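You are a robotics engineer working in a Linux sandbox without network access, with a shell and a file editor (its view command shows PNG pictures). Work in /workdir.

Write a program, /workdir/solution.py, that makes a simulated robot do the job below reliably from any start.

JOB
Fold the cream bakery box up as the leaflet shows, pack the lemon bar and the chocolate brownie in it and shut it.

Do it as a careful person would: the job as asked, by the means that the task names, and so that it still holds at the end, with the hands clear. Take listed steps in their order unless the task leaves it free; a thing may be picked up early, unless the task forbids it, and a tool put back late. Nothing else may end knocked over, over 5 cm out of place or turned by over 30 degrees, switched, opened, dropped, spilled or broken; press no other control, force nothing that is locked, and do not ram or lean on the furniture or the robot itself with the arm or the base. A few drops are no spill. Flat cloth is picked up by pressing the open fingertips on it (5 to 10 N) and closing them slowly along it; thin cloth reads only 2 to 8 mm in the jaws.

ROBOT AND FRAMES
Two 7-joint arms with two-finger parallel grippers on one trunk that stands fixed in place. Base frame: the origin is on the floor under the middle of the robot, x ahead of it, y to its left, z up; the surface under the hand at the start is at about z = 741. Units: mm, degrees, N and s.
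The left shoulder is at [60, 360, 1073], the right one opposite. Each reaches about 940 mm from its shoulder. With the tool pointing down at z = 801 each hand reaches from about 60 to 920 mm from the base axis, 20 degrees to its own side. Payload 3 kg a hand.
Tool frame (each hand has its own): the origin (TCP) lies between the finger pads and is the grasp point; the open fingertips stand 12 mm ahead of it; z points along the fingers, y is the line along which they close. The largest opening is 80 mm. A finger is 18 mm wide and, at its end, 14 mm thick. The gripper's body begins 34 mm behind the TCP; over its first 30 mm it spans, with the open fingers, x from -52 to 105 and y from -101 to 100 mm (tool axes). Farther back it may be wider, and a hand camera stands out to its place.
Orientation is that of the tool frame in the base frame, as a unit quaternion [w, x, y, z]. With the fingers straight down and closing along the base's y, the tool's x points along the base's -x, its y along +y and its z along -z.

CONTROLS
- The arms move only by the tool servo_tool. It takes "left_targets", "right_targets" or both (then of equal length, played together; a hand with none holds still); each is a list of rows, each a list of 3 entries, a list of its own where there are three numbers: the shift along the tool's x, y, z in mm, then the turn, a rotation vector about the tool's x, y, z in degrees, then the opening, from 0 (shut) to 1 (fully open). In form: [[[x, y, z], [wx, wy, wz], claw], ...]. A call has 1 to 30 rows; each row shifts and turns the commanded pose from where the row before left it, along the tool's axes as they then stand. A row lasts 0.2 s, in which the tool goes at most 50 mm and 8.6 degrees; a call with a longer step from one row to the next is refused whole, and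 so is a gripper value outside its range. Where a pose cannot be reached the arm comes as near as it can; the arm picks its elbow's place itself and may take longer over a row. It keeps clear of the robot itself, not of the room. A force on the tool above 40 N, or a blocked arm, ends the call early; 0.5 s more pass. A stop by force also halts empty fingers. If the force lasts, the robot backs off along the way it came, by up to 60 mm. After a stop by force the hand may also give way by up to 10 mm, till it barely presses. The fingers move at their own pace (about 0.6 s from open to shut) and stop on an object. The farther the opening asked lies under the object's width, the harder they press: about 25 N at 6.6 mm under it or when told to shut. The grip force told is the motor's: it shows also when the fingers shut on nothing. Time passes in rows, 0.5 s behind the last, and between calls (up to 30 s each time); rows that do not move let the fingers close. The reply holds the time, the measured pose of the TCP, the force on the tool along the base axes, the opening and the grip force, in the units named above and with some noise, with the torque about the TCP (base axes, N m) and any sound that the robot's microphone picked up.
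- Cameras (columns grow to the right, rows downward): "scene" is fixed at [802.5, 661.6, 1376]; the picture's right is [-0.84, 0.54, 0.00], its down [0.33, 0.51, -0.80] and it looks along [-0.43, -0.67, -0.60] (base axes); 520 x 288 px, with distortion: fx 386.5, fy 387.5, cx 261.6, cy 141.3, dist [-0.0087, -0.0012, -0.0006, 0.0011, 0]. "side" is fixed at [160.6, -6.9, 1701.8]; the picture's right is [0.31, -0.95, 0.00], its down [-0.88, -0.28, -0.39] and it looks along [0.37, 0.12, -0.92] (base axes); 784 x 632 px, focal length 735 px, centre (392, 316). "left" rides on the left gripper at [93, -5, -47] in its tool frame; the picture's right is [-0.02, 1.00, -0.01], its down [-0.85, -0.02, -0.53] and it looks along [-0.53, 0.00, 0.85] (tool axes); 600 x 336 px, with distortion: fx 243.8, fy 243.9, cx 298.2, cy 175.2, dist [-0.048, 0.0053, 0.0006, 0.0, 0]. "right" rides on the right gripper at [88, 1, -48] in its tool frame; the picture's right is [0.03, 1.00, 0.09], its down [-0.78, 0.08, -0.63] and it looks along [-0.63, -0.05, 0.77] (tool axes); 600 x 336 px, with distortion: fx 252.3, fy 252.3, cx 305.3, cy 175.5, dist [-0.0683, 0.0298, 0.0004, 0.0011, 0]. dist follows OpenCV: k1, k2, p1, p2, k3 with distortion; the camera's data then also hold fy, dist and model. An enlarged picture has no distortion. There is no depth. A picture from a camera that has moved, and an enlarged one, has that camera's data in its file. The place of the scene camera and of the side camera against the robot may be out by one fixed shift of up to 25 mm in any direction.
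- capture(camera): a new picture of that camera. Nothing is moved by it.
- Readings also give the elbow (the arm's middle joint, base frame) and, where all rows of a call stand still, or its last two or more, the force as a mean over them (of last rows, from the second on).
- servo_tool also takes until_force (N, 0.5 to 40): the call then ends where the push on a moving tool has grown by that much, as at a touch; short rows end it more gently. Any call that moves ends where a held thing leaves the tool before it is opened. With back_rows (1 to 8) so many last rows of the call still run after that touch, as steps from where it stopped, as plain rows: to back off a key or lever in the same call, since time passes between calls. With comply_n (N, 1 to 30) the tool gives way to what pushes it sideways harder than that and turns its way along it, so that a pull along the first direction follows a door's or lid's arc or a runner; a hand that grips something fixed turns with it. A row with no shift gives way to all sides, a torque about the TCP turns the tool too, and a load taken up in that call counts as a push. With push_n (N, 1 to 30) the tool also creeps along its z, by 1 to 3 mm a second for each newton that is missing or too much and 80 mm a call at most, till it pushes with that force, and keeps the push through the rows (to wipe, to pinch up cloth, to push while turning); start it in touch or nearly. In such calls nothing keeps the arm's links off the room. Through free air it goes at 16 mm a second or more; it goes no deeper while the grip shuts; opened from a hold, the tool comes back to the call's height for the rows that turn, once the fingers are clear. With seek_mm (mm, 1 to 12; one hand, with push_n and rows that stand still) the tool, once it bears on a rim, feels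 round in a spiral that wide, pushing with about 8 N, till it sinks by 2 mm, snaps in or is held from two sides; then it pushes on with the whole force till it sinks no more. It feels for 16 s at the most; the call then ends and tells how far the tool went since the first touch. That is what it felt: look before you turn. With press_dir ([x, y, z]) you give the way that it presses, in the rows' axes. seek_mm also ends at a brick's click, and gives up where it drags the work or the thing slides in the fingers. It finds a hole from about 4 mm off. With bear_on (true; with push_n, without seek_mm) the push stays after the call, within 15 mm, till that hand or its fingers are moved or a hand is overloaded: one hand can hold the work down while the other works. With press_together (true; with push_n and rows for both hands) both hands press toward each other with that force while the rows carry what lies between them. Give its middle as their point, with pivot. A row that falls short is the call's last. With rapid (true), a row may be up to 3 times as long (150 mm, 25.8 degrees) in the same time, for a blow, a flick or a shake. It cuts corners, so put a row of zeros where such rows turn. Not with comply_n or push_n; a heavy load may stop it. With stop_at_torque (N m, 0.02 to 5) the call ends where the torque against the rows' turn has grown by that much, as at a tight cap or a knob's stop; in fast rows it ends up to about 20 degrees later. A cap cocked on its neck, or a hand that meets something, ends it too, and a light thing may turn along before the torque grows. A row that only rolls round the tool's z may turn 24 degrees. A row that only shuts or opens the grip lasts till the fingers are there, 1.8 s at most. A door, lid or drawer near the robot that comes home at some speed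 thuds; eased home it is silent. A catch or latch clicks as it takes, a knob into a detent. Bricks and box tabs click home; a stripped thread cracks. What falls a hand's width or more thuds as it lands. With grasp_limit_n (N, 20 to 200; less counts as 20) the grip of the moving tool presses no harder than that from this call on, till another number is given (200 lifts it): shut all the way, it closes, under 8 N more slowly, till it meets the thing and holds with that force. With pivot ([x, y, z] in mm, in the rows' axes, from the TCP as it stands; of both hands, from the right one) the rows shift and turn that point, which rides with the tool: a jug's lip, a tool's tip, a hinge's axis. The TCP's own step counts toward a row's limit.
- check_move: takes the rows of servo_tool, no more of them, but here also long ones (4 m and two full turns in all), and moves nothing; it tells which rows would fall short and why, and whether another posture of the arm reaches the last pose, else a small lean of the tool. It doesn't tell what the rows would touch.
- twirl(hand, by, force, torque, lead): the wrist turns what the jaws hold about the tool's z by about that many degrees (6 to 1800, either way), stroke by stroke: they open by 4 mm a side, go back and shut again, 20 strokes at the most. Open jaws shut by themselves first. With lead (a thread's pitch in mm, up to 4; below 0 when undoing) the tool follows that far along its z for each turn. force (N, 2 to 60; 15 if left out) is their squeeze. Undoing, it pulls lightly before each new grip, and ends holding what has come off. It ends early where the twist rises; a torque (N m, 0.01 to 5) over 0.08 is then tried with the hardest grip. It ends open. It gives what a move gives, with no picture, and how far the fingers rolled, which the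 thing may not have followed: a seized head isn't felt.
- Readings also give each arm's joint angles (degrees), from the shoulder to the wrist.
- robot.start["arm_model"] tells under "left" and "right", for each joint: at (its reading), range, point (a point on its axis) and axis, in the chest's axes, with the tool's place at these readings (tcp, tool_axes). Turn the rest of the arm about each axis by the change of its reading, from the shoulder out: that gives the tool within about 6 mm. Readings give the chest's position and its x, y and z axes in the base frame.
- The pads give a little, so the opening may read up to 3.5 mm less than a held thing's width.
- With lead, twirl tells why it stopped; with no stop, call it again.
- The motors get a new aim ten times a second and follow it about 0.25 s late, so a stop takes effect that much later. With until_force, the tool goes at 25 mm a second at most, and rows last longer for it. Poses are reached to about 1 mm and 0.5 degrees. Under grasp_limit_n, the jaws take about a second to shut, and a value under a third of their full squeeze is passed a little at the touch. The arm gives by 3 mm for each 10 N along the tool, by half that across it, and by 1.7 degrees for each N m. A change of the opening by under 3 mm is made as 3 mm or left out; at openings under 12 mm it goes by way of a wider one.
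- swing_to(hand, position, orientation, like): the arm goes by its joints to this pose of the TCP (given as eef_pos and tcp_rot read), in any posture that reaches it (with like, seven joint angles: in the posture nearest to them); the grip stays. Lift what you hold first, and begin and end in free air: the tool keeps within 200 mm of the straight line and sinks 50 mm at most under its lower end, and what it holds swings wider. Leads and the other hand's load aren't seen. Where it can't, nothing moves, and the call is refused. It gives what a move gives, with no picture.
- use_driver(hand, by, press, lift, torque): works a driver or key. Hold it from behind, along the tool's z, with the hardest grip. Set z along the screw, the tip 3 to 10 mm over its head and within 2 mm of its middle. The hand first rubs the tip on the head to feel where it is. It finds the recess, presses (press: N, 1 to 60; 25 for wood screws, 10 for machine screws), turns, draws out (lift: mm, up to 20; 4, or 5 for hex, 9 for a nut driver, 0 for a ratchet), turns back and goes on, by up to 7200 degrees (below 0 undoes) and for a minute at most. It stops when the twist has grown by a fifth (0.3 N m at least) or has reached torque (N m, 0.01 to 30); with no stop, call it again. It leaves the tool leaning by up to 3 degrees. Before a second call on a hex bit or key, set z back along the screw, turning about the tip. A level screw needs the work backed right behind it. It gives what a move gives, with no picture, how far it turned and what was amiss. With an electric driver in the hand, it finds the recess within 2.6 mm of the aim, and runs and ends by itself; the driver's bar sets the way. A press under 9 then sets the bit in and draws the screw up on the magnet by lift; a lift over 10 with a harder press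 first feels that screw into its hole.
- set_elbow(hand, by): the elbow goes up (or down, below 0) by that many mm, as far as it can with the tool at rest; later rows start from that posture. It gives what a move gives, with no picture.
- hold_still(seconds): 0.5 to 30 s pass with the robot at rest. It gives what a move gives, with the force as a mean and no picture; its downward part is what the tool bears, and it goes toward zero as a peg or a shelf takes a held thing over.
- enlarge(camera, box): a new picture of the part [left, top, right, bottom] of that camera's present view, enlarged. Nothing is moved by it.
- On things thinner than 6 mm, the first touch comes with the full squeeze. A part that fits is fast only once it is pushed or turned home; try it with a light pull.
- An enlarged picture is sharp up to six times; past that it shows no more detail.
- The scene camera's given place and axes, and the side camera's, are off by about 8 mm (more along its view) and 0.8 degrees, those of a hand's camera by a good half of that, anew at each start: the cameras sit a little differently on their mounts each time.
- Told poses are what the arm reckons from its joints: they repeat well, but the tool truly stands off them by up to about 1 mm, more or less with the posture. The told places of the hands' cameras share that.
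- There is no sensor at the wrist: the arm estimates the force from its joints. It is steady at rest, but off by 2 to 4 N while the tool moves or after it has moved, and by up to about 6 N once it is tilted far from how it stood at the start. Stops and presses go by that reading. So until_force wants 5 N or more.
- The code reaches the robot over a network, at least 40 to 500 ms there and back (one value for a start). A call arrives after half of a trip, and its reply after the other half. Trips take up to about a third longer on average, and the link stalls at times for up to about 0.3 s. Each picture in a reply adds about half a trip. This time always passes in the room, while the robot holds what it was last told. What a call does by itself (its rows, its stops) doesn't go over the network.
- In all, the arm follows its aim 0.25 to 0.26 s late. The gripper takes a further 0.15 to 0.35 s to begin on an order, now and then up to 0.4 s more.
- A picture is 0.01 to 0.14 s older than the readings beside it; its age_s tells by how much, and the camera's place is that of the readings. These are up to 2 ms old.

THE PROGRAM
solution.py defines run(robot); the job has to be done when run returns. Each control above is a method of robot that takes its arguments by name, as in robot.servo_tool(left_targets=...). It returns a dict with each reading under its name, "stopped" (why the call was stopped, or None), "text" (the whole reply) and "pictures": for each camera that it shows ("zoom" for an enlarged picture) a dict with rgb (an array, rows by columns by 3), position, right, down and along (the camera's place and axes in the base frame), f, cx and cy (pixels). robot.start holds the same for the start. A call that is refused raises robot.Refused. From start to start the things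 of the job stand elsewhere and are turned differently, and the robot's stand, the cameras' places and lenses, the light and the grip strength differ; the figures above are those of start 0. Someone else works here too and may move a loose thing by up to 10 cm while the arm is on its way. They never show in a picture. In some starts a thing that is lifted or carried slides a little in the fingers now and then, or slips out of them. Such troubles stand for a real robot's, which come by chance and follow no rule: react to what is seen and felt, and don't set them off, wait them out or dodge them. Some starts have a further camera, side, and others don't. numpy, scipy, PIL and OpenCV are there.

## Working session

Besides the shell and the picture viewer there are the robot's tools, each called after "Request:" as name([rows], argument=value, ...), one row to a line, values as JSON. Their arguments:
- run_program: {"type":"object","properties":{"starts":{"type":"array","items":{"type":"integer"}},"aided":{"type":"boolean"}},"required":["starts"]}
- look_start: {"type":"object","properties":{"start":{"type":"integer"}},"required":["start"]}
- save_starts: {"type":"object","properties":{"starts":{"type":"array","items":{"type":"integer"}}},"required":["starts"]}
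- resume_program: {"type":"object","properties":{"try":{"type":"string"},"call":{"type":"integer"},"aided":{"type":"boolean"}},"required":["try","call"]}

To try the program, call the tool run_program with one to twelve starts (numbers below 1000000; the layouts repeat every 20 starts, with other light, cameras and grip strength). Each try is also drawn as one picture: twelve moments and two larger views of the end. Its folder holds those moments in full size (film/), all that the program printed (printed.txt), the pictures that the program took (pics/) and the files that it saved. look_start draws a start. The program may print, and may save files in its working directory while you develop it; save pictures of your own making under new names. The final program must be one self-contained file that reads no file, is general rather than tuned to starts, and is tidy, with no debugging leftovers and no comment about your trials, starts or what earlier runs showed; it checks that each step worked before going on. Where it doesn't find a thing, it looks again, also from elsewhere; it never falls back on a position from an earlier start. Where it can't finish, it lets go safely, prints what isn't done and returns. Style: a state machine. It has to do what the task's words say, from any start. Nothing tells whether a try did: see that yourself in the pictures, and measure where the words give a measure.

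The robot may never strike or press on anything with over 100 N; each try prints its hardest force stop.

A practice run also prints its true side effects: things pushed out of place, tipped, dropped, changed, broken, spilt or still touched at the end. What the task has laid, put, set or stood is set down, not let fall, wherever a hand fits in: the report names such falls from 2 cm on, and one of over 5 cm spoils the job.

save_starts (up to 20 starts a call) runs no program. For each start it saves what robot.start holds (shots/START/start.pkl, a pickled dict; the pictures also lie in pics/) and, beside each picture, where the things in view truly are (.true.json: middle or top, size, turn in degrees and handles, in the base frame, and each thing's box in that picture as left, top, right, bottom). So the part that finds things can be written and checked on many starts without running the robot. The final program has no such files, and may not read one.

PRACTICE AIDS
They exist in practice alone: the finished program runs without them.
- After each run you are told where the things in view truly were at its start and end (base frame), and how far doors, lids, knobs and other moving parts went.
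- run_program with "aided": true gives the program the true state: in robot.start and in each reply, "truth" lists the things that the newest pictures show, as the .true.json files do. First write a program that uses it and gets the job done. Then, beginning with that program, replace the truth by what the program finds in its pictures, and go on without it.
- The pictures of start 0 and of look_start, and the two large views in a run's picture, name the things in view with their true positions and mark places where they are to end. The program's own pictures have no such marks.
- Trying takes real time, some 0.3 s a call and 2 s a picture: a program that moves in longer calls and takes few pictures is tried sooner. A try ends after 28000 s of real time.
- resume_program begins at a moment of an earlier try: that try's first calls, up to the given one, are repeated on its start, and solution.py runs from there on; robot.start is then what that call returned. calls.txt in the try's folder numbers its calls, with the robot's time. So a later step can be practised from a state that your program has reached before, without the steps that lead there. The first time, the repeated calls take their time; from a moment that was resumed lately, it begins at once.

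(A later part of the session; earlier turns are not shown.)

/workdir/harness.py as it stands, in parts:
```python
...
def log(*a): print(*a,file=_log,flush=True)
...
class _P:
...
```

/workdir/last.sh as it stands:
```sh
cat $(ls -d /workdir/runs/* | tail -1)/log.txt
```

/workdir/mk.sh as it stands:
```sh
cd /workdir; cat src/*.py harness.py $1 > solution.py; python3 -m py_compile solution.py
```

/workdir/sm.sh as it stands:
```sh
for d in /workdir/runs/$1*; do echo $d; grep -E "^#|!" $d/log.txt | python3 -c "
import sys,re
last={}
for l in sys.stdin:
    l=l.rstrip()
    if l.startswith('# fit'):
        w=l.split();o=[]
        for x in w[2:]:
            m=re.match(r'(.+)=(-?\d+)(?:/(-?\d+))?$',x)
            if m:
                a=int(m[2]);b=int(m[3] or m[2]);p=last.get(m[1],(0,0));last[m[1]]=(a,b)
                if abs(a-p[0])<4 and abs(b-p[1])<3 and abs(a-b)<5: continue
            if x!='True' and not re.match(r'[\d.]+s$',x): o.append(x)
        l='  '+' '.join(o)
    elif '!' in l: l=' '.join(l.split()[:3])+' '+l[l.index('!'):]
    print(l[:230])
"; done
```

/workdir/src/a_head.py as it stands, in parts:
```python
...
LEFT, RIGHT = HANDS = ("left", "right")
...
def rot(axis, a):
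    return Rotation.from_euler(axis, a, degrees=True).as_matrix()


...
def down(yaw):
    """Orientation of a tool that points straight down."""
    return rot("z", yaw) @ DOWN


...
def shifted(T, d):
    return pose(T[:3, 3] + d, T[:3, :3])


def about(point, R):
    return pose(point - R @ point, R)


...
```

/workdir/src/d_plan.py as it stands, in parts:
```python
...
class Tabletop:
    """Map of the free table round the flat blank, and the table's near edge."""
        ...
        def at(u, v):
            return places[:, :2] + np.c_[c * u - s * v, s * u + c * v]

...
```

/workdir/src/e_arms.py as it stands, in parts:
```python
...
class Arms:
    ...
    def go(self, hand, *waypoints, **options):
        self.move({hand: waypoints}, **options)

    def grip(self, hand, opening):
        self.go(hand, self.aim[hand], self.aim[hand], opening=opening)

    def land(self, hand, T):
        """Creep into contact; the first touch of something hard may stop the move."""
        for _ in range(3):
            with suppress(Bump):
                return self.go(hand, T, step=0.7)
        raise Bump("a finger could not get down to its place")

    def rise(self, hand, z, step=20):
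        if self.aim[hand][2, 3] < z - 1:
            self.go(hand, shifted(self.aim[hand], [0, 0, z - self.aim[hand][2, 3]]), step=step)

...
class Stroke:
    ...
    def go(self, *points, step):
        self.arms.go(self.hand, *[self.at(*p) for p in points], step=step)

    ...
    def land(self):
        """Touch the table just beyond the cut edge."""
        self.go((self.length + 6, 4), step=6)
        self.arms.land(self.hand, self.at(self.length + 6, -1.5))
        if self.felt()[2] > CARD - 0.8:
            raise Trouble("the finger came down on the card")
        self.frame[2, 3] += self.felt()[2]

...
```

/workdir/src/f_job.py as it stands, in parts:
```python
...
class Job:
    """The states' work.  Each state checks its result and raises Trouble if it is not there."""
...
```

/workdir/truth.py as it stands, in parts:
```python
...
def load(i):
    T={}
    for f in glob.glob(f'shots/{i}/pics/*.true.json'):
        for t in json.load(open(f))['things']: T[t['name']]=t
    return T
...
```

Request:
resume_program(try="057_start15", call=144, aided=true)

```text
start 15: the program ran to its end; ended at 962 s after 307 calls; force stops 2, the hardest at 43 N; side effects: none; picture: runs/060_start15/film.png
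truly, at the start (base frame, mm): cream bakery box middle [450.0, -79.0, 733.0], turned 180.0 degrees; lemon bar middle [476.0, 185.0, 755.0], turned -126.0 degrees; cream bakery box inside top [450.0, -81.0, 734.0], turned 180.0 degrees; chocolate brownie middle [375.0, 212.0, 755.0], turned -85.0 degrees; serving board middle [424.0, 183.0, 736.0], turned -105.0 degrees; cream bakery box left lid wing middle [543.0, -273.0, 733.0], turned to 0.0 degrees (shut 90.0, open 0.0); cream bakery box left back ear middle [552.0, -177.0, 733.0], turned to 0.0 degrees (shut 90.0, open 0.0); cream bakery box inner wall middle [450.0, 69.0, 733.0], turned to 0.0 degrees (shut 90.0, open 0.0); cream bakery box lid middle [449.0, -270.0, 733.0], turned to 0.0 degrees (shut 90.0, open 0.0); cream bakery box back wall middle [449.0, -177.0, 733.0], turned to -0.0 degrees (shut 90.0, open 0.0); cream bakery box wall top middle [450.0, 44.0, 733.0], turned to -0.0 degrees (shut 90.0, open 0.0); cream bakery box lid flap middle [449.0, -359.0, 733.0], turned to 0.0 degrees (shut 90.0, open 0.0); cream bakery box left side middle [553.0, -79.0, 733.0], turned to 0.0 degrees (shut 90.0, open 0.0); cream bakery box left front ear middle [553.0, 21.0, 733.0], turned to -0.0 degrees (shut 90.0, open 0.0); cream bakery box front wall middle [450.0, 19.0, 733.0], turned to -0.0 degrees (shut 90.0, open 0.0); cream bakery box right lid wing middle [356.0, -273.0, 733.0], turned to 0.0 degrees (shut 90.0, open 0.0)
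truly, at the end (base frame, mm): cream bakery box middle [561.0, -91.0, 733.0], turned 156.0 degrees; lemon bar middle [528.0, -81.0, 748.0], turned -114.0 degrees; cream bakery box inside top [560.0, -93.0, 734.0], turned 156.0 degrees; chocolate brownie middle [591.0, -112.0, 748.0], turned -114.0 degrees; cream bakery box left lid wing middle [632.0, -123.0, 781.0], turned to 86.2 degrees (shut 90.0, open 0.0); cream bakery box left side middle [636.0, -124.0, 754.0], turned to 88.1 degrees (shut 90.0, open 0.0); cream bakery box lid flap middle [586.0, -33.0, 798.0], turned to 95.5 degrees (shut 90.0, open 0.0); cream bakery box lid middle [558.0, -98.0, 796.0], turned to 73.7 degrees (shut 90.0, open 0.0); cream bakery box left front ear middle [641.0, -45.0, 755.0], turned to 85.9 degrees (shut 90.0, open 0.0); cream bakery box inner wall middle [592.0, -19.0, 777.0], turned to 67.4 degrees (shut 90.0, open 0.0); cream bakery box wall top middle [601.0, 1.0, 771.0], turned to 50.5 degrees (shut 90.0, open 0.0); cream bakery box left back ear middle [584.0, -182.0, 755.0], turned to 89.7 degrees (shut 90.0, open 0.0); cream bakery box front wall middle [597.0, -10.0, 750.0], turned to 54.0 degrees (shut 90.0, open 0.0); serving board middle [421.0, 186.0, 736.0], turned -106.0 degrees; cream bakery box back wall middle [530.0, -161.0, 754.0], turned to 90.3 degrees (shut 90.0, open 0.0); cream bakery box right front ear middle [540.0, 0.0, 755.0], turned to 85.9 degrees (shut 90.0, open 0.0)
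truly, parts that move: cream bakery box left lid wing turns from 90 (shut) to 0 (open) degrees: 0 at the start, 0 to 102.7 on the way, 86.2 at the end; cream bakery box left back ear turns from 90 (shut) to 0 (open) degrees: 0 at the start, 0 to 99 on the way, 89.7 at the end; cream bakery box inner wall turns from 90 (shut) to 0 (open) degrees: 0 at the start, 0 to 108.1 on the way, 67.4 at the end; cream bakery box lid turns from 90 (shut) to 0 (open) degrees: 0 at the start, -0.1 to 74.8 on the way, 73.7 at the end; cream bakery box back wall turns from 90 (shut) to 0 (open) degrees: -0 at the start, -0 to 91 on the way, 90.3 at the end; cream bakery box wall top turns from 90 (shut) to 0 (open) degrees: -0 at the start, -0.2 to 98 on the way, 50.5 at the end; cream bakery box lid flap turns from 90 (shut) to 0 (open) degrees: 0 at the start, 0 to 163.6 on the way, 95.5 at the end; cream bakery box left side turns from 90 (shut) to 0 (open) degrees: 0 at the start, 0 to 90.6 on the way, 88.1 at the end
Could not pack the second bar: the brownie is not in the fingers.
Could not shut the lid: a hand met something.
Could not shut the lid: a hand met something.
```

```bash
cd /workdir && ./sm.sh 060
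```

```text
/workdir/runs/060_start15
# resumed /workdir/runs/058_start15/state_144_292.9.pkl
# == fold the near back ear (call 144, t 293)
  440.5,-120.5,-27.9,730.7 err -0.5,-0.5,0.1,-0.8 s0.77 s-=88/86 e-+=86/85 e--=86/84 s+=87/86 e++=83/84 e+-=86/86
# == lock the front wall (call 161, t 325)
178 servo fold_front:22 !STOP stopped in row 12 (left hand): the held thing left the tool; the commanded pose is now the measured one
  440.0,-122.0,-28.0,730.7 err -0.0,-1.0,0.0,-0.8 s0.81 fr=89/90 ri=78/70 in=95/108 e-+=85/90 e++=85/90
# == fold the near wing (call 187, t 392)
  527.8,-73.2,-30.8,730.7 err -1.2,-1.2,0.2,-0.8 s0.64 fr=101/52 ri=57/55 in=106/63 e-+=91/85 e++=93/85
  535.2,-76.6,-32.4,730.7 err -1.8,-0.6,0.6,-0.8 s0.84 fr=100/52 in=107/63 w-=54/53 e-+=91/85 e++=94/85
# == fold the far wing (call 224, t 471)
  537.3,-78.6,-33.6,730.7 err -1.7,0.4,0.4,-0.8 s0.82 fr=100/52 in=108/63 e-+=91/85 w+=58/55 e++=96/85
# == fold the flap (call 245, t 517)
  557.6,-96.1,-26.5,730.7 err -0.4,-1.1,0.5,-0.8 s0.65 fr=103/52 ri=46/55 in=118/63 e-+=94/85 e++=99/85
  560.0,-96.3,-25.2,730.7 err -0.0,-1.3,-0.2,-0.8 s0.64 fr=104/52 ri=40/55 in=125/63 e-+=97/85 e++=99/85
  558.0,-94.1,-24.1,730.7 err 0.0,-0.1,-0.1,-0.8 s0.87 fr=103/52 ri=38/55 in=119/63 fl=99/98 e-+=97/85 e++=99/85
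# == pack the first bar (call 295, t 633)
313 servo grip_softly:4<pack_bar:21 !STOP stopped in row 7 (left hand): the held thing left the tool; the commanded pose is now the measured one
  557.6,-94.8,-24.1,730.7 err -0.4,-1.8,-0.1,-0.8 s0.67 fr=105/52 ri=27/55 in=132/62 e-+=99/85 e++=100/85
# == pack the second bar (call 323, t 688)
342 servo grip_softly:4<pack_bar:21 !STOP stopped in row 6 (left hand): the held thing left the tool; the commanded pose is now the measured one
346 servo grip_softly:4<pack_bar:21 !STOP stopped in row 4 (left hand): the held thing left the tool; the commanded pose is now the measured one
348 servo grip_softly:4<pack_bar:21 !STOP stopped in row 6 (left hand): the held thing left the tool; the commanded pose is now the measured one
350 servo grip_softly:4<pack_bar:21 !STOP stopped in row 5 (left hand): the held thing left the tool; the commanded pose is now the measured one
353 servo pack_bar:29 !STOP stopped in row 13 (left hand): the held thing left the tool; the commanded pose is now the measured one
# TROUBLE Trouble('the brownie is not in the fingers') ['pack_bar', 'check_load'] [25.5, 50.0, 20.1, 85.9, -20.8, 48.3, -60.9] [3.7, 3.5, -4.2, 131.9, 0.4, 44.7, -45.9]
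  557.7,-94.9,-24.2,730.7 err -0.3,-1.9,-0.2,-0.8 s0.66 fr=106/52 ri=16/55 in=143/62 e-+=100/85 e++=101/85
# == pack the second bar (call 360, t 752)
380 servo grip_softly:4<pack_bar:21 !STOP stopped in row 5 (left hand): the held thing left the tool; the commanded pose is now the measured one
384 servo grip_softly:4<pack_bar:21 !STOP stopped in row 7 (left hand): the held thing left the tool; the commanded pose is now the measured one
  557.0,-96.4,-24.2,730.7 err -1.0,-3.4,-0.2,-0.8 s0.62 fr=105/52 ri=7/54 in=146/61 e-+=100/85 s+=86/84 e++=99/85
# == raise the lid (call 395, t 823)
# == lower the lid (call 409, t 857)
  558.3,-93.5,-24.0,730.7 err 0.3,0.5,0.0,-0.8 s1.04 fr=112/51 ri=19/53 in=154/62 ba=89/90 li=62/61 fl=36/98 w-=83/85 e-+=105/85 e--=87/90 s+=90/87 w+=87/85 e++=99/85 e+-=85/90
# == shut the lid (call 425, t 901)
433 servo shut_lid:17 !STOP stopped in row 6 (right hand): the force on the tool passed its limit at 43 N (the readings are from after the
# TROUBLE Bump('a hand met something') ['shut_lid', 'go', 'move'] [46.8, 15.9, -9.4, 146.3, 8.7, 18.1, -84.6] [14.1, 36.9, 10.4, 105.2, -11.8, 39.4, -35.4]
  560.7,-91.7,-23.8,730.7 err 0.7,0.3,0.2,-0.8 s0.81 fr=98/53 ri=37/50 in=167/64 li=66/73 fl=124/96 e-+=105/86 e--=84/90 e++=99/86 e+-=85/91
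# == shut the lid (call 441, t 934)
449 servo shut_lid:17 !STOP stopped in row 7 (right hand): the force on the tool passed its limit at 41 N (the readings are from after the
# TROUBLE Bump('a hand met something') ['shut_lid', 'go', 'move'] [40.9, 16.0, -4.6, 146.2, 3.8, 18.0, -80.8] [18.2, 36.7, 6.2, 105.0, -8.5, 38.8, -37.5]
```

```bash
cd /workdir && awk '$1>=166 && $1<=203' runs/060*/log.txt | grep -v "swing\|^#" | sed 's/servo //; s/<[a-z_]*:[0-9]*//' | cut -c1-290
```

```text
166 hold_ wait:1 
167 approach:7 L(-1,194,27) e(-0.7,-0.4,-0.4) F(3,-0,-0) w14.0/14.0/0.1 R(62,-42,25) e(-0.7,0.2,-0.3) F(1,-2,2) w79.5/80.0/0.1 
168 land:2 L(-1,194,16) e(-0.5,-0.1,-0.7) F(2,0,-0) w14.0/14.0/0.0 
169 land:4 L(-0,195,14) e(0.2,0.1,2.6) F(0,0,5) w14.0/14.0/0.0 
170 land:4 L(-0,195,14) e(0.2,0.1,2.6) F(-0,0,7) w14.0/14.0/0.1 R(63,-42,19) e(0.1,-0.1,8.3) F(0,-6,23) w79.3/80.0/0.1 box=441,-119,-28t0
171 lift_edge:3 L(-1,188,14) e(-0.3,3.4,1.3) F(-0,10,2) w12.5/14.0/0.1 R(63,-42,19) e(0.1,0.1,8.3) F(0,-5,23) w79.3/80.0/0.0 
172 lift_edge:11 L(-0,160,74) e(-0.0,1.1,-0.2) F(-0,7,0) w13.3/14.0/0.2 R(63,-42,19) e(0.1,-0.0,8.2) F(1,-6,23) w79.3/80.0/0.2 fr=23 ri=26 in=14
173 lift_edge:13 L(-1,191,22) e(-0.5,0.1,-0.0) F(-1,-1,1) w14.0/14.0/0.1 R(63,-42,19) e(0.1,0.1,8.3) F(0,-5,23) w79.3/80.0/0.0 fr=7 ri=10 in=1
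174 fold_front:18 L(-1,141,70) e(-0.6,1.0,0.6) F(-1,5,0) w13.5/14.0/0.0 R(63,-42,19) e(0.1,0.1,8.3) F(0,-5,23) w79.3/80.0/0.0 fr=24 ri=53 in=13
175 fold_front:19 L(-0,79,63) e(0.0,1.2,0.4) F(0,5,1) w43.5/44.0/0.1 R(63,-42,19) e(0.2,0.2,8.3) F(0,-5,23) w79.3/80.0/0.0 e++=94 e-+=94 fr=91 ri=58 in=9
176 fold_front:20 L(0,64,48) e(0.2,-0.0,2.6) F(-1,3,5) w34.8/35.0/3.0 R(63,-42,19) e(0.2,0.2,8.3) F(0,-5,23) w79.3/80.0/0.1 s+=89 s-=89 ri=89 in=15
177 fold_front:21 L(0,64,47) e(0.4,-0.0,1.9) F(-1,3,4) w34.6/35.0/2.4 R(130,-90,77) e(-0.4,0.0,-0.1) F(1,-2,0) w79.5/80.0/0.2 s+=90 s-=90 ri=91
178 fold_front:22 L(0,64,26) e(0.2,0.1,2.6) F(-0,2,1) w25.9/26.0/2.9 s+=91 s-=91 e++=92 e-+=92 ri=98 in=54 box=440,-121,-28t0 !STOP stopped in row 12 (left hand): the held thing left the tool; the commanded pose is now the measured one
179 fold_front:23 L(0,72,26) e(0.3,0.7,0.6) F(2,-1,0) w15.0/12.0/16.1 s+=89 s-=89 e++=90 e-+=90 fr=90 ri=74 in=96 box=441,-119,-28t0
180 grip:1 L(0,71,26) e(0.0,0.2,0.4) F(2,1,0) w9.3/0.0/28.9 s+=88 s-=88 ri=73 in=107 box=440,-122,-28t0
181 grip:1 L(0,71,26) e(0.1,0.3,0.4) F(2,1,0) w24.3/24.0/0.0 ri=70 in=108 box=440,-121,-28t0
182 withdraw:4 L(-56,177,77) e(0.5,0.4,-0.5) F(2,1,-1) w24.3/24.0/0.0 R(130,-90,77) e(0.1,-0.2,-0.2) F(1,-2,-0) w79.5/80.0/0.2 
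184 hover:2 L(-96,97,189) e(0.2,0.6,-0.7) F(1,4,-0) w80.0/80.0/0.1 R(96,-97,189) e(-0.4,-0.4,-0.5) F(-1,-2,-0) w79.5/80.0/0.0 
185 hold_ wait:1 
188 approach:3 L(-110,145,76) e(-0.5,-0.0,-0.7) F(1,0,-2) w80.0/80.0/0.0 R(52,-107,77) e(-0.8,-0.6,0.1) F(-1,0,1) w79.5/80.0/0.0 
191 hover:2 L(-53,39,76) e(0.1,-0.6,-0.8) F(1,1,2) w80.0/80.0/0.0 R(53,-106,77) e(-0.2,0.4,-0.1) F(1,-1,-1) w79.5/80.0/0.2 
192 hold_ wait:1 
193 approach:7 L(-53,39,25) e(0.5,-0.4,-0.4) F(-0,0,0) w80.0/80.0/0.0 R(53,-106,25) e(0.2,-0.2,0.1) F(-1,-2,-1) w79.5/80.0/0.1 
194 land:4 L(-53,39,19) e(0.5,-0.3,3.8) F(-1,1,7) w79.8/80.0/0.0 
195 land:4 L(-53,39,19) e(0.5,-0.3,3.8) F(-0,1,7) w79.8/80.0/0.0 R(53,-106,19) e(-0.1,0.2,4.1) F(0,-4,11) w79.3/80.0/0.0 
196 slide:11 L(-4,99,19) e(-0.3,-1.6,3.7) F(-1,-1,8) w79.8/80.0/0.1 R(90,-46,19) e(-1.1,-1.2,3.8) F(-4,-7,12) w79.8/80.0/1.3 box=502,-89,-30t0
197 slide:11 L(13,120,19) e(0.4,-0.8,3.8) F(0,-2,7) w79.9/80.0/0.1 R(104,-25,19) e(-0.1,-0.7,4.1) F(-3,-6,11) w79.6/80.0/0.5 s-=89 box=525,-78,-31t0
198 withdraw:4 L(-116,138,77) e(-0.3,-0.1,0.4) F(1,-0,-0) w80.0/80.0/0.0 R(53,-99,77) e(0.1,-0.1,-0.3) F(-0,-1,-1) w79.5/80.0/0.0 s-=88 e-+=85 fr=52 ri=55 in=63 box=529,-72,-31t0
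200 hover:2 L(-105,48,190) e(-0.2,0.4,-0.1) F(2,1,-1) w80.0/80.0/0.1 R(104,-127,190) e(-0.3,0.0,0.2) F(-1,-1,1) w79.5/80.0/0.1 e++=85
201 hold_ wait:1 
```

```bash
cd /workdir && awk '($1>=304 && $1<=319)||($1>=335&&$1<=356)||($1>=376&&$1<=391)' runs/060*/log.txt | grep -v "swing\|^#" | sed 's/servo //; s/<[a-z_]*:[0-9]*//; s/!STOP stopped in \(row [0-9]*\).*/STOP \1/; s/ e([^)]*)//' | cut -c1-200
```

```text
304 pack_bar:15 L(-189,221,77) F(2,2,1) w80.0/80.0/0.0 
305 pack_bar:16 L(-189,221,68) F(2,-1,-0) w62.0/62.3/0.0 
306 hold_ wait:1 Lw62.0/62.3/0.3 
308 pack_bar:20 L(-188,221,22) F(1,1,6) w62.1/62.3/0.9 
309 grip_softly:4 L(-188,221,22) F(0,1,4) w46.6/46.3/0.9 
310 grip_softly:4 L(-188,221,22) F(1,1,-2) w46.0/45.8/1.4 
311 grip_softly:4 L(-189,221,22) F(1,1,-2) w45.3/45.3/1.1 
312 grip_softly:4 L(-189,221,23) F(1,1,-1) w43.8/44.8/2.1 
313 grip_softly:4 L(-189,221,23) F(1,1,-1) w44.4/44.3/1.4  STOP row 7
314 grip_softly:4 L(-189,221,22) F(3,1,4) w44.9/43.8/3.1 
315 pack_bar:22 L(-189,221,78) F(3,-0,-2) w44.4/43.8/1.8 lem=476,185,809,-126,0
316 pack_bar:29 L(-35,-2,78) F(1,0,1) w44.4/43.8/1.8 lem=526,-82,808,-114,0
317 pack_bar:31 L(-34,-3,25) F(2,1,-1) w44.4/43.8/2.3 lem=525,-82,755,-114,0
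318 grip:1 L(-35,-2,25) F(2,1,1) w49.4/49.8/0.1 s-=86 in=62 box=558,-93,-24t0 lem=525,-82,748,-114,0
319 rise:2 L(-35,-3,70) F(2,1,-2) w49.4/49.8/0.1 
335 pack_bar:20 L(-291,206,30) F(1,2,-1) w63.0/63.0/0.0 
336 grip_softly:4 L(-291,206,30) F(1,2,-0) w47.0/47.0/0.0 cho=376,212,755,-84,0
337 grip_softly:4 L(-291,206,30) F(1,2,-0) w47.0/46.5/0.1 
338 grip_softly:4 L(-291,206,30) F(1,2,-0) w46.1/46.0/0.5 
339 grip_softly:4 L(-291,206,30) F(1,2,-0) w45.4/45.5/1.2 
340 grip_softly:4 L(-291,206,30) F(1,2,-1) w45.0/45.0/0.8 
341 grip_softly:4 L(-291,206,30) F(1,2,-1) w44.5/44.5/1.2 
342 grip_softly:4 L(-291,206,30) F(1,2,-1) w44.2/44.0/1.7  STOP row 6
343 grip_softly:4 L(-291,206,30) F(1,2,-1) w44.2/44.0/1.7 
344 grip_softly:4 L(-291,206,30) F(1,2,-1) w43.9/43.5/2.1 
345 grip_softly:4 L(-291,206,30) F(1,0,-1) w43.7/43.0/2.5 
346 grip_softly:4 L(-291,206,30) F(1,1,-1) w43.0/42.5/2.5  STOP row 4
347 grip_softly:4 L(-291,206,30) F(1,1,-1) w43.1/42.5/2.7 
348 grip_softly:4 L(-291,206,30) F(1,0,-1) w37.4/42.0/14.7  STOP row 6
349 grip_softly:4 L(-291,206,30) F(1,1,-0) w42.8/42.0/3.0 
350 grip_softly:4 L(-291,206,30) F(1,0,-1) w42.4/41.5/3.4  STOP row 5
351 grip_softly:4 L(-291,206,30) F(1,1,-1) w42.5/41.5/3.3 
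352 pack_bar:22 L(-291,206,78) F(2,-1,-3) w42.4/41.5/3.6 cho=376,213,802,-84,0
353 pack_bar:29 L(-169,128,78) F(-1,1,2) w41.2/41.5/0.0 cho=441,107,754,-93,10 STOP row 13
354 pack_bar:29 L(35,-3,78) F(1,2,-2) w41.2/41.5/0.1 
355 rise:2 L(35,-3,125) F(0,-0,-2) w41.2/41.5/0.1 
376 grip_softly:4 L(-189,135,22) F(1,-1,-1) w46.1/46.3/0.9 
377 grip_softly:4 L(-189,135,22) F(1,-1,-1) w44.4/45.8/1.8 
378 grip_softly:4 L(-189,135,22) F(1,-1,-1) w44.2/45.3/2.3 
379 grip_softly:4 L(-189,136,23) F(3,0,-0) w45.6/44.8/0.5 
380 grip_softly:4 L(-189,136,23) F(3,1,-2) w44.0/44.3/2.4  STOP row 5
381 grip_softly:4 L(-189,136,22) F(3,1,4) w44.0/44.3/2.1 
382 grip_softly:4 L(-189,136,23) F(1,1,-2) w43.6/43.8/0.2 cho=441,104,754,-93,10
383 grip_softly:4 L(-189,136,22) F(-0,1,-2) w43.8/43.3/2.4 
384 grip_softly:4 L(-189,135,23) F(-0,-0,1) w42.9/42.8/1.0  STOP row 7
385 grip_softly:4 L(-188,135,22) F(3,-0,2) w42.9/42.3/4.5 cho=441,103,754,-93,9
386 pack_bar:22 L(-189,136,78) F(1,1,-3) w42.8/42.3/4.0 cho=441,104,809,-93,9
387 pack_bar:29 L(35,-3,78) F(-1,0,-2) w42.8/42.3/3.7 cho=587,-114,809,-114,9
388 pack_bar:31 L(35,-4,24) F(1,-0,0) w42.6/42.3/3.2 cho=587,-115,755,-114,8
389 grip:1 L(35,-4,24) F(0,0,1) w48.6/48.3/0.0 s+=84 ri=54 in=61 cho=588,-114,748,-114,0
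390 rise:2 L(35,-3,71) F(2,-0,-1) w48.6/48.3/0.1 
```

```bash
cd /workdir && grep -h "^lemon\|^choc\|^weight" runs/04[6-9]*/log.txt runs/05[0-3]*/log.txt | cut -c1-90; grep -h -B2 -A2 "click" runs/04[0-3]*/log.txt | cut -c1-220 | head -20; sed -n '160,162p;180p' runs/060*/calls.txt; tail -1 runs/060*/calls.txt
```

```text
lemon bar 44.0 -1.0 42.9 0.9 [-0.6, -0.3, -1.1]
lemon bar 44.0 -1.5 41.4 1.6 [-0.6, -0.1, -1.2]
lemon bar 44.0 -2.0 42.0 1.2 [-0.6, -0.4, -1.3]
lemon bar 44.0 -2.5 40.5 3.1 [-1.3, -0.3, 1.5]
weight -1.4 2.7 {'name': 'lemon bar', 'centre': [459.0, 151.0, 878.0], 'size': [93.0, 44.0
chocolate brownie 44.0 -1.0 41.7 1.4 [-1.3, 0.7, -0.6]
chocolate brownie 44.0 -1.5 41.4 1.5 [-1.3, 0.8, -1.3]
chocolate brownie 44.0 -2.0 42.0 1.1 [-0.6, 1.2, -0.8]
chocolate brownie 44.0 -2.5 41.7 1.4 [-0.7, 1.0, -0.6]
chocolate brownie 44.0 -3.0 41.1 1.8 [-0.6, 1.1, -0.7]
chocolate brownie 44.0 -3.5 40.2 2.1 [-0.6, 1.2, -0.7]
weight 0.9 0.0 {'name': 'chocolate brownie', 'centre': [536.0, 123.0, 758.0], 'size': [93.
149 (-25, 10, 26, 0)  L p(-0.2,63.4,23.6) e(-0.1,-0.3,0.7) F(0,-0,1) w26 Ls=90 Rs=90 Lfe=90 Rfe=90 Lbe=85 Rbe=85 F=89 T=97 I=58 box(459,-218,736,-50,t0)
   stopped: stopped in row 5 (left hand): the held thing left the tool; the commanded pose is now the measured one
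    152 heard: click, click
152 shut  L p(-0.1,71.3,25.2) e(-0.1,0.1,-0.2) F(-2,-0,-0) w9 Ls=89 Rs=89 Lfe=90 Rfe=90 Lbe=85 Rbe=85 F=90 T=81 I=100 box(458,-218,737,-50,t0)
153 open  L p(-0.2,71.2,25.2) e(-0.2,0.0,-0.2) F(-2,-1,-0) w20 Ls=89 Rs=89 Lfe=90 Rfe=90 Lbe=85 Rbe=85 F=89 T=81 I=98 box(459,-218,737,-50,t0)
160 325.4 s capture
161 325.7 s capture
162 330.7 s servo_tool
180 381.4 s servo_tool
451 961.8 s servo_tool
```

```bash
cd /workdir
cat >> harness.py <<'E'
def load_job(robot,f):
    p=_P(robot);job=Job(p);p.job=job;d=_pk.load(open(_glob.glob('/workdir/runs/'+f)[0],'rb'));a=job.arms
    tb=Tabletop.__new__(Tabletop);vars(tb).update(d['table']);vars(job).update(d['job'],table=tb);a.mounts,a.model=d['arms']['mounts'],d['arms']['model'];return job
E
cat > x3.py <<'E'
def run(robot):
    j=load_job(robot,'060*/state_161*');a=j.arms;log([k for k in robot.start if 'left' not in k and 'right' not in k])
    a.grip(LEFT,24);a.rise(LEFT,j.place[3]+70)
    W=lambda z:j.at([0,71.5,z],down(0)@rot('x',-4)@rot('y',-4),(9,-14,12))
    a.go(LEFT,W(56),opening=0);a.go(LEFT,W(50),step=3)
    for z in(46,44,42,40,38):
        a.land(LEFT,W(z));log(a.reading['text'].split('chest axes')[1].split('\n')[1:])
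    a.go(LEFT,W(56))
E
./mk.sh x3.py
```

```text
(no output)
```

Request:
resume_program(try="060_start15", call=180, aided=true)

```text
start 15: the program ran to its end; ended at 394 s after 10 calls; force stops 0; side effects: none; picture: runs/061_start15/film.png
truly, at the start (base frame, mm): cream bakery box middle [450.0, -79.0, 733.0], turned 180.0 degrees; lemon bar middle [476.0, 185.0, 755.0], turned -126.0 degrees; cream bakery box inside top [450.0, -81.0, 734.0], turned 180.0 degrees; chocolate brownie middle [375.0, 212.0, 755.0], turned -85.0 degrees; serving board middle [424.0, 183.0, 736.0], turned -105.0 degrees; cream bakery box left lid wing middle [543.0, -273.0, 733.0], turned to 0.0 degrees (shut 90.0, open 0.0); cream bakery box left back ear middle [552.0, -177.0, 733.0], turned to 0.0 degrees (shut 90.0, open 0.0); cream bakery box inner wall middle [450.0, 69.0, 733.0], turned to 0.0 degrees (shut 90.0, open 0.0); cream bakery box lid middle [449.0, -270.0, 733.0], turned to 0.0 degrees (shut 90.0, open 0.0); cream bakery box back wall middle [449.0, -177.0, 733.0], turned to -0.0 degrees (shut 90.0, open 0.0); cream bakery box wall top middle [450.0, 44.0, 733.0], turned to -0.0 degrees (shut 90.0, open 0.0); cream bakery box lid flap middle [449.0, -359.0, 733.0], turned to 0.0 degrees (shut 90.0, open 0.0); cream bakery box left side middle [553.0, -79.0, 733.0], turned to 0.0 degrees (shut 90.0, open 0.0); cream bakery box left front ear middle [553.0, 21.0, 733.0], turned to -0.0 degrees (shut 90.0, open 0.0); cream bakery box front wall middle [450.0, 19.0, 733.0], turned to -0.0 degrees (shut 90.0, open 0.0); cream bakery box right lid wing middle [356.0, -273.0, 733.0], turned to 0.0 degrees (shut 90.0, open 0.0)
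truly, at the end (base frame, mm): cream bakery box middle [440.0, -121.0, 733.0], turned 152.0 degrees; lemon bar middle [476.0, 185.0, 755.0], turned -126.0 degrees; cream bakery box inside top [439.0, -123.0, 734.0], turned 152.0 degrees; chocolate brownie middle [375.0, 212.0, 755.0], turned -85.0 degrees; cream bakery box wall top middle [475.0, -56.0, 777.0], turned to 70.3 degrees (shut 90.0, open 0.0); cream bakery box inner wall middle [473.0, -60.0, 757.0], turned to 107.2 degrees (shut 90.0, open 0.0); cream bakery box front wall middle [476.0, -54.0, 754.0], turned to 89.6 degrees (shut 90.0, open 0.0); cream bakery box left front ear middle [523.0, -82.0, 755.0], turned to 89.5 degrees (shut 90.0, open 0.0); cream bakery box right front ear middle [426.0, -31.0, 755.0], turned to 89.5 degrees (shut 90.0, open 0.0); cream bakery box left back ear middle [456.0, -215.0, 755.0], turned to 86.1 degrees (shut 90.0, open 0.0); cream bakery box left side middle [513.0, -160.0, 754.0], turned to 88.3 degrees (shut 90.0, open 0.0); cream bakery box right side middle [367.0, -83.0, 754.0], turned to 88.3 degrees (shut 90.0, open 0.0); cream bakery box left lid wing middle [431.0, -337.0, 733.0], turned to 0.1 degrees (shut 90.0, open 0.0); cream bakery box back wall middle [394.0, -208.0, 733.0], turned to -0.0 degrees (shut 90.0, open 0.0); cream bakery box right back ear middle [353.0, -161.0, 755.0], turned to 84.3 degrees (shut 90.0, open 0.0); cream bakery box lid middle [350.0, -290.0, 733.0], turned to 0.0 degrees (shut 90.0, open 0.0)
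truly, parts that move: cream bakery box left lid wing turns from 90 (shut) to 0 (open) degrees: 0 at the start, 0 to 0.1 on the way, 0.1 at the end; cream bakery box left back ear turns from 90 (shut) to 0 (open) degrees: 0 at the start, 0 to 86.3 on the way, 86.1 at the end; cream bakery box inner wall turns from 90 (shut) to 0 (open) degrees: 0 at the start, 0 to 108 on the way, 107.2 at the end; cream bakery box lid turns from 90 (shut) to 0 (open) degrees: 0 at the start, 0 to 0 on the way, 0 at the end; cream bakery box back wall turns from 90 (shut) to 0 (open) degrees: -0 at the start, -0 to -0 on the way, -0 at the end; cream bakery box wall top turns from 90 (shut) to 0 (open) degrees: -0 at the start, -0.2 to 98 on the way, 70.3 at the end; cream bakery box lid flap turns from 90 (shut) to 0 (open) degrees: 0 at the start, 0 to 0 on the way, 0 at the end; cream bakery box left side turns from 90 (shut) to 0 (open) degrees: 0 at the start, 0 to 90.6 on the way, 88.3 at the end
```

```bash
cd /workdir && ./last.sh | cut -c1-250
```

```text
['stopped', 'text', 'time_s', 'chest position', 'chest axes', 'truth', 'pictures', 'arm_model']
1 servo grip:1 L(0,71,26) e(0.1,0.0,0.0) F(2,1,0) w24.3/24.0/0.0 s+=88 s-=88 e++=90 e-+=90 e+-=86 e--=84 fr=90 ri=70 in=108 box=440,-121,-28t0 lem=476,185,755,-126,0 cho=375,212,755,-85,0
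2 servo rise:2 L(1,71,69) e(0.4,0.0,-0.7) F(1,1,-2) w24.3/24.0/0.0 
3 servo  L(8,84,69) e(0.1,-0.2,-0.2) F(2,-0,-4) w0.0/0.0/21.4 
4 servo  L(8,85,63) e(-0.3,-0.1,-0.6) F(1,0,-1) w0.0/0.0/20.9 
5 servo land:4 L(8,84,61) e(-0.1,-0.2,1.5) F(1,0,3) w0.0/0.0/20.9 
[]
6 servo land:4 L(8,84,60) e(-0.1,-0.6,2.7) F(-1,2,7) w0.0/0.0/21.1 
[]
7 servo land:4 L(8,84,60) e(0.0,-0.7,4.5) F(-1,0,8) w0.0/0.0/21.1 
[]
8 servo land:4 L(8,84,60) e(-0.1,-0.6,6.2) F(-3,1,13) w0.0/0.0/21.0 in=107
[]
9 servo land:4 L(8,84,59) e(0.0,-0.6,7.9) F(-4,2,15) w0.0/0.0/21.0 
[]
10 servo  L(8,85,68) e(0.1,0.7,-1.2) F(3,1,-1) w0.0/0.0/20.1 
```

```bash
cd /workdir && cat > x3.py <<'E'
def run(robot):
    j=load_job(robot,'060*/state_161*');a=j.arms;T=a.aim[LEFT]
    for z in(1,2,3.5,5,0):
        a.go(LEFT,shifted(T,[0,0,-z]),step=.7)
    for t in(-3,0,3,0,-6,0,6,0):
        a.go(LEFT,T@about(np.array([0,0,8.]),rot('x',t)),turn=2)
    a.grip(LEFT,24)
E
./mk.sh x3.py
```

```text
(no output)
```

Request:
resume_program(try="060_start15", call=180, aided=true)

```text
start 15: the program ran to its end; ended at 400 s after 14 calls; force stops 0; side effects: the hand isn't clear of bake box; picture: runs/062_start15/film.png
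truly, at the start (base frame, mm): cream bakery box middle [450.0, -79.0, 733.0], turned 180.0 degrees; lemon bar middle [476.0, 185.0, 755.0], turned -126.0 degrees; cream bakery box inside top [450.0, -81.0, 734.0], turned 180.0 degrees; chocolate brownie middle [375.0, 212.0, 755.0], turned -85.0 degrees; serving board middle [424.0, 183.0, 736.0], turned -105.0 degrees; cream bakery box left lid wing middle [543.0, -273.0, 733.0], turned to 0.0 degrees (shut 90.0, open 0.0); cream bakery box left back ear middle [552.0, -177.0, 733.0], turned to 0.0 degrees (shut 90.0, open 0.0); cream bakery box inner wall middle [450.0, 69.0, 733.0], turned to 0.0 degrees (shut 90.0, open 0.0); cream bakery box lid middle [449.0, -270.0, 733.0], turned to 0.0 degrees (shut 90.0, open 0.0); cream bakery box back wall middle [449.0, -177.0, 733.0], turned to -0.0 degrees (shut 90.0, open 0.0); cream bakery box wall top middle [450.0, 44.0, 733.0], turned to -0.0 degrees (shut 90.0, open 0.0); cream bakery box lid flap middle [449.0, -359.0, 733.0], turned to 0.0 degrees (shut 90.0, open 0.0); cream bakery box left side middle [553.0, -79.0, 733.0], turned to 0.0 degrees (shut 90.0, open 0.0); cream bakery box left front ear middle [553.0, 21.0, 733.0], turned to -0.0 degrees (shut 90.0, open 0.0); cream bakery box front wall middle [450.0, 19.0, 733.0], turned to -0.0 degrees (shut 90.0, open 0.0); cream bakery box right lid wing middle [356.0, -273.0, 733.0], turned to 0.0 degrees (shut 90.0, open 0.0)
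truly, at the end (base frame, mm): cream bakery box middle [440.0, -122.0, 733.0], turned 152.0 degrees; lemon bar middle [476.0, 185.0, 755.0], turned -126.0 degrees; cream bakery box inside top [439.0, -123.0, 734.0], turned 152.0 degrees; chocolate brownie middle [375.0, 212.0, 755.0], turned -85.0 degrees; cream bakery box inner wall middle [473.0, -60.0, 756.0], turned to 98.8 degrees (shut 90.0, open 0.0); cream bakery box front wall middle [476.0, -54.0, 754.0], turned to 89.4 degrees (shut 90.0, open 0.0); cream bakery box wall top middle [474.0, -57.0, 776.0], turned to 80.1 degrees (shut 90.0, open 0.0); cream bakery box right front ear middle [426.0, -31.0, 755.0], turned to 89.5 degrees (shut 90.0, open 0.0); cream bakery box left back ear middle [456.0, -215.0, 755.0], turned to 86.0 degrees (shut 90.0, open 0.0); cream bakery box left side middle [513.0, -160.0, 754.0], turned to 88.6 degrees (shut 90.0, open 0.0); cream bakery box right side middle [368.0, -83.0, 754.0], turned to 88.6 degrees (shut 90.0, open 0.0); cream bakery box left lid wing middle [432.0, -337.0, 733.0], turned to 0.1 degrees (shut 90.0, open 0.0); cream bakery box back wall middle [394.0, -209.0, 733.0], turned to -0.0 degrees (shut 90.0, open 0.0); cream bakery box right back ear middle [354.0, -162.0, 755.0], turned to 84.2 degrees (shut 90.0, open 0.0); cream bakery box lid middle [351.0, -291.0, 733.0], turned to -0.0 degrees (shut 90.0, open 0.0); cream bakery box lid flap middle [310.0, -369.0, 733.0], turned to 0.0 degrees (shut 90.0, open 0.0)
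truly, parts that move: cream bakery box left lid wing turns from 90 (shut) to 0 (open) degrees: 0 at the start, 0 to 0.1 on the way, 0.1 at the end; cream bakery box left back ear turns from 90 (shut) to 0 (open) degrees: 0 at the start, 0 to 86.1 on the way, 86 at the end; cream bakery box inner wall turns from 90 (shut) to 0 (open) degrees: 0 at the start, 0 to 107.4 on the way, 98.8 at the end; cream bakery box lid turns from 90 (shut) to 0 (open) degrees: 0 at the start, -0.1 to 0.3 on the way, -0 at the end; cream bakery box back wall turns from 90 (shut) to 0 (open) degrees: -0 at the start, -0.9 to 1.3 on the way, -0 at the end; cream bakery box wall top turns from 90 (shut) to 0 (open) degrees: -0 at the start, -0 to 80.4 on the way, 80.1 at the end; cream bakery box lid flap turns from 90 (shut) to 0 (open) degrees: 0 at the start, 0 to 0 on the way, 0 at the end; cream bakery box left side turns from 90 (shut) to 0 (open) degrees: 0 at the start, 0 to 88.6 on the way, 88.6 at the end
```

```bash
cd /workdir && ./last.sh | cut -c1-200
```

```text
1 servo  L(0,71,25) e(-0.1,0.3,-0.5) F(1,2,-1) w9.6/9.3/2.9 s+=88 s-=88 e-+=90 e+-=86 e--=84 fr=90 ri=77 in=103 box=440,-122,-28t0 lem=476,185,755,-126,0 cho=375,212,755,-85,0
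2 servo  L(0,71,24) e(-0.0,0.2,0.2) F(2,2,0) w9.6/9.3/2.6 ri=78 in=102
3 servo  L(0,72,24) e(-0.1,0.5,0.9) F(1,2,2) w9.5/9.3/3.0 s+=89 s-=89 ri=80 in=100 !heard: click, click
4 servo  L(0,72,22) e(0.2,0.4,0.6) F(-0,2,2) w9.6/9.3/3.0 
5 servo  L(0,72,25) e(-0.2,0.4,-0.8) F(3,1,-1) w9.5/9.3/3.2 box=440,-121,-28t1
6 servo  L(1,71,26) e(0.5,0.5,-0.6) F(1,2,-2) w9.9/9.3/2.7 ba=1 box=440,-122,-28t1
7 servo  L(1,72,26) e(0.6,0.4,-0.0) F(-0,2,-2) w9.5/9.3/2.9 ba=0 box=441,-122,-28t1
8 servo  L(0,71,26) e(0.2,-0.2,-0.6) F(2,1,-0) w9.7/9.3/3.2 ba=-1 box=440,-122,-28t1
9 servo  L(0,71,26) e(0.3,0.3,-0.1) F(3,0,-0) w9.5/9.3/2.6 ba=0
10 servo  L(1,70,26) e(0.7,-0.1,-0.5) F(2,1,1) w10.4/9.3/5.6 ba=1 box=440,-123,-28t2
11 servo  L(1,71,26) e(0.8,0.2,-0.4) F(3,1,-1) w9.5/9.3/2.7 ba=0 box=441,-122,-28t1
12 servo  L(0,71,25) e(0.1,-0.5,-0.7) F(2,1,-1) w9.7/9.3/4.0 ba=-1 box=439,-123,-28t4
13 servo  L(0,71,26) e(0.2,0.1,-0.7) F(1,0,-3) w9.5/9.3/2.4 ba=0 box=440,-122,-28t1
14 servo grip:1 L(0,71,26) e(0.2,0.1,-0.6) F(1,1,-3) w23.5/24.0/0.1 fr=89 in=99 box=440,-122,-28t0
```

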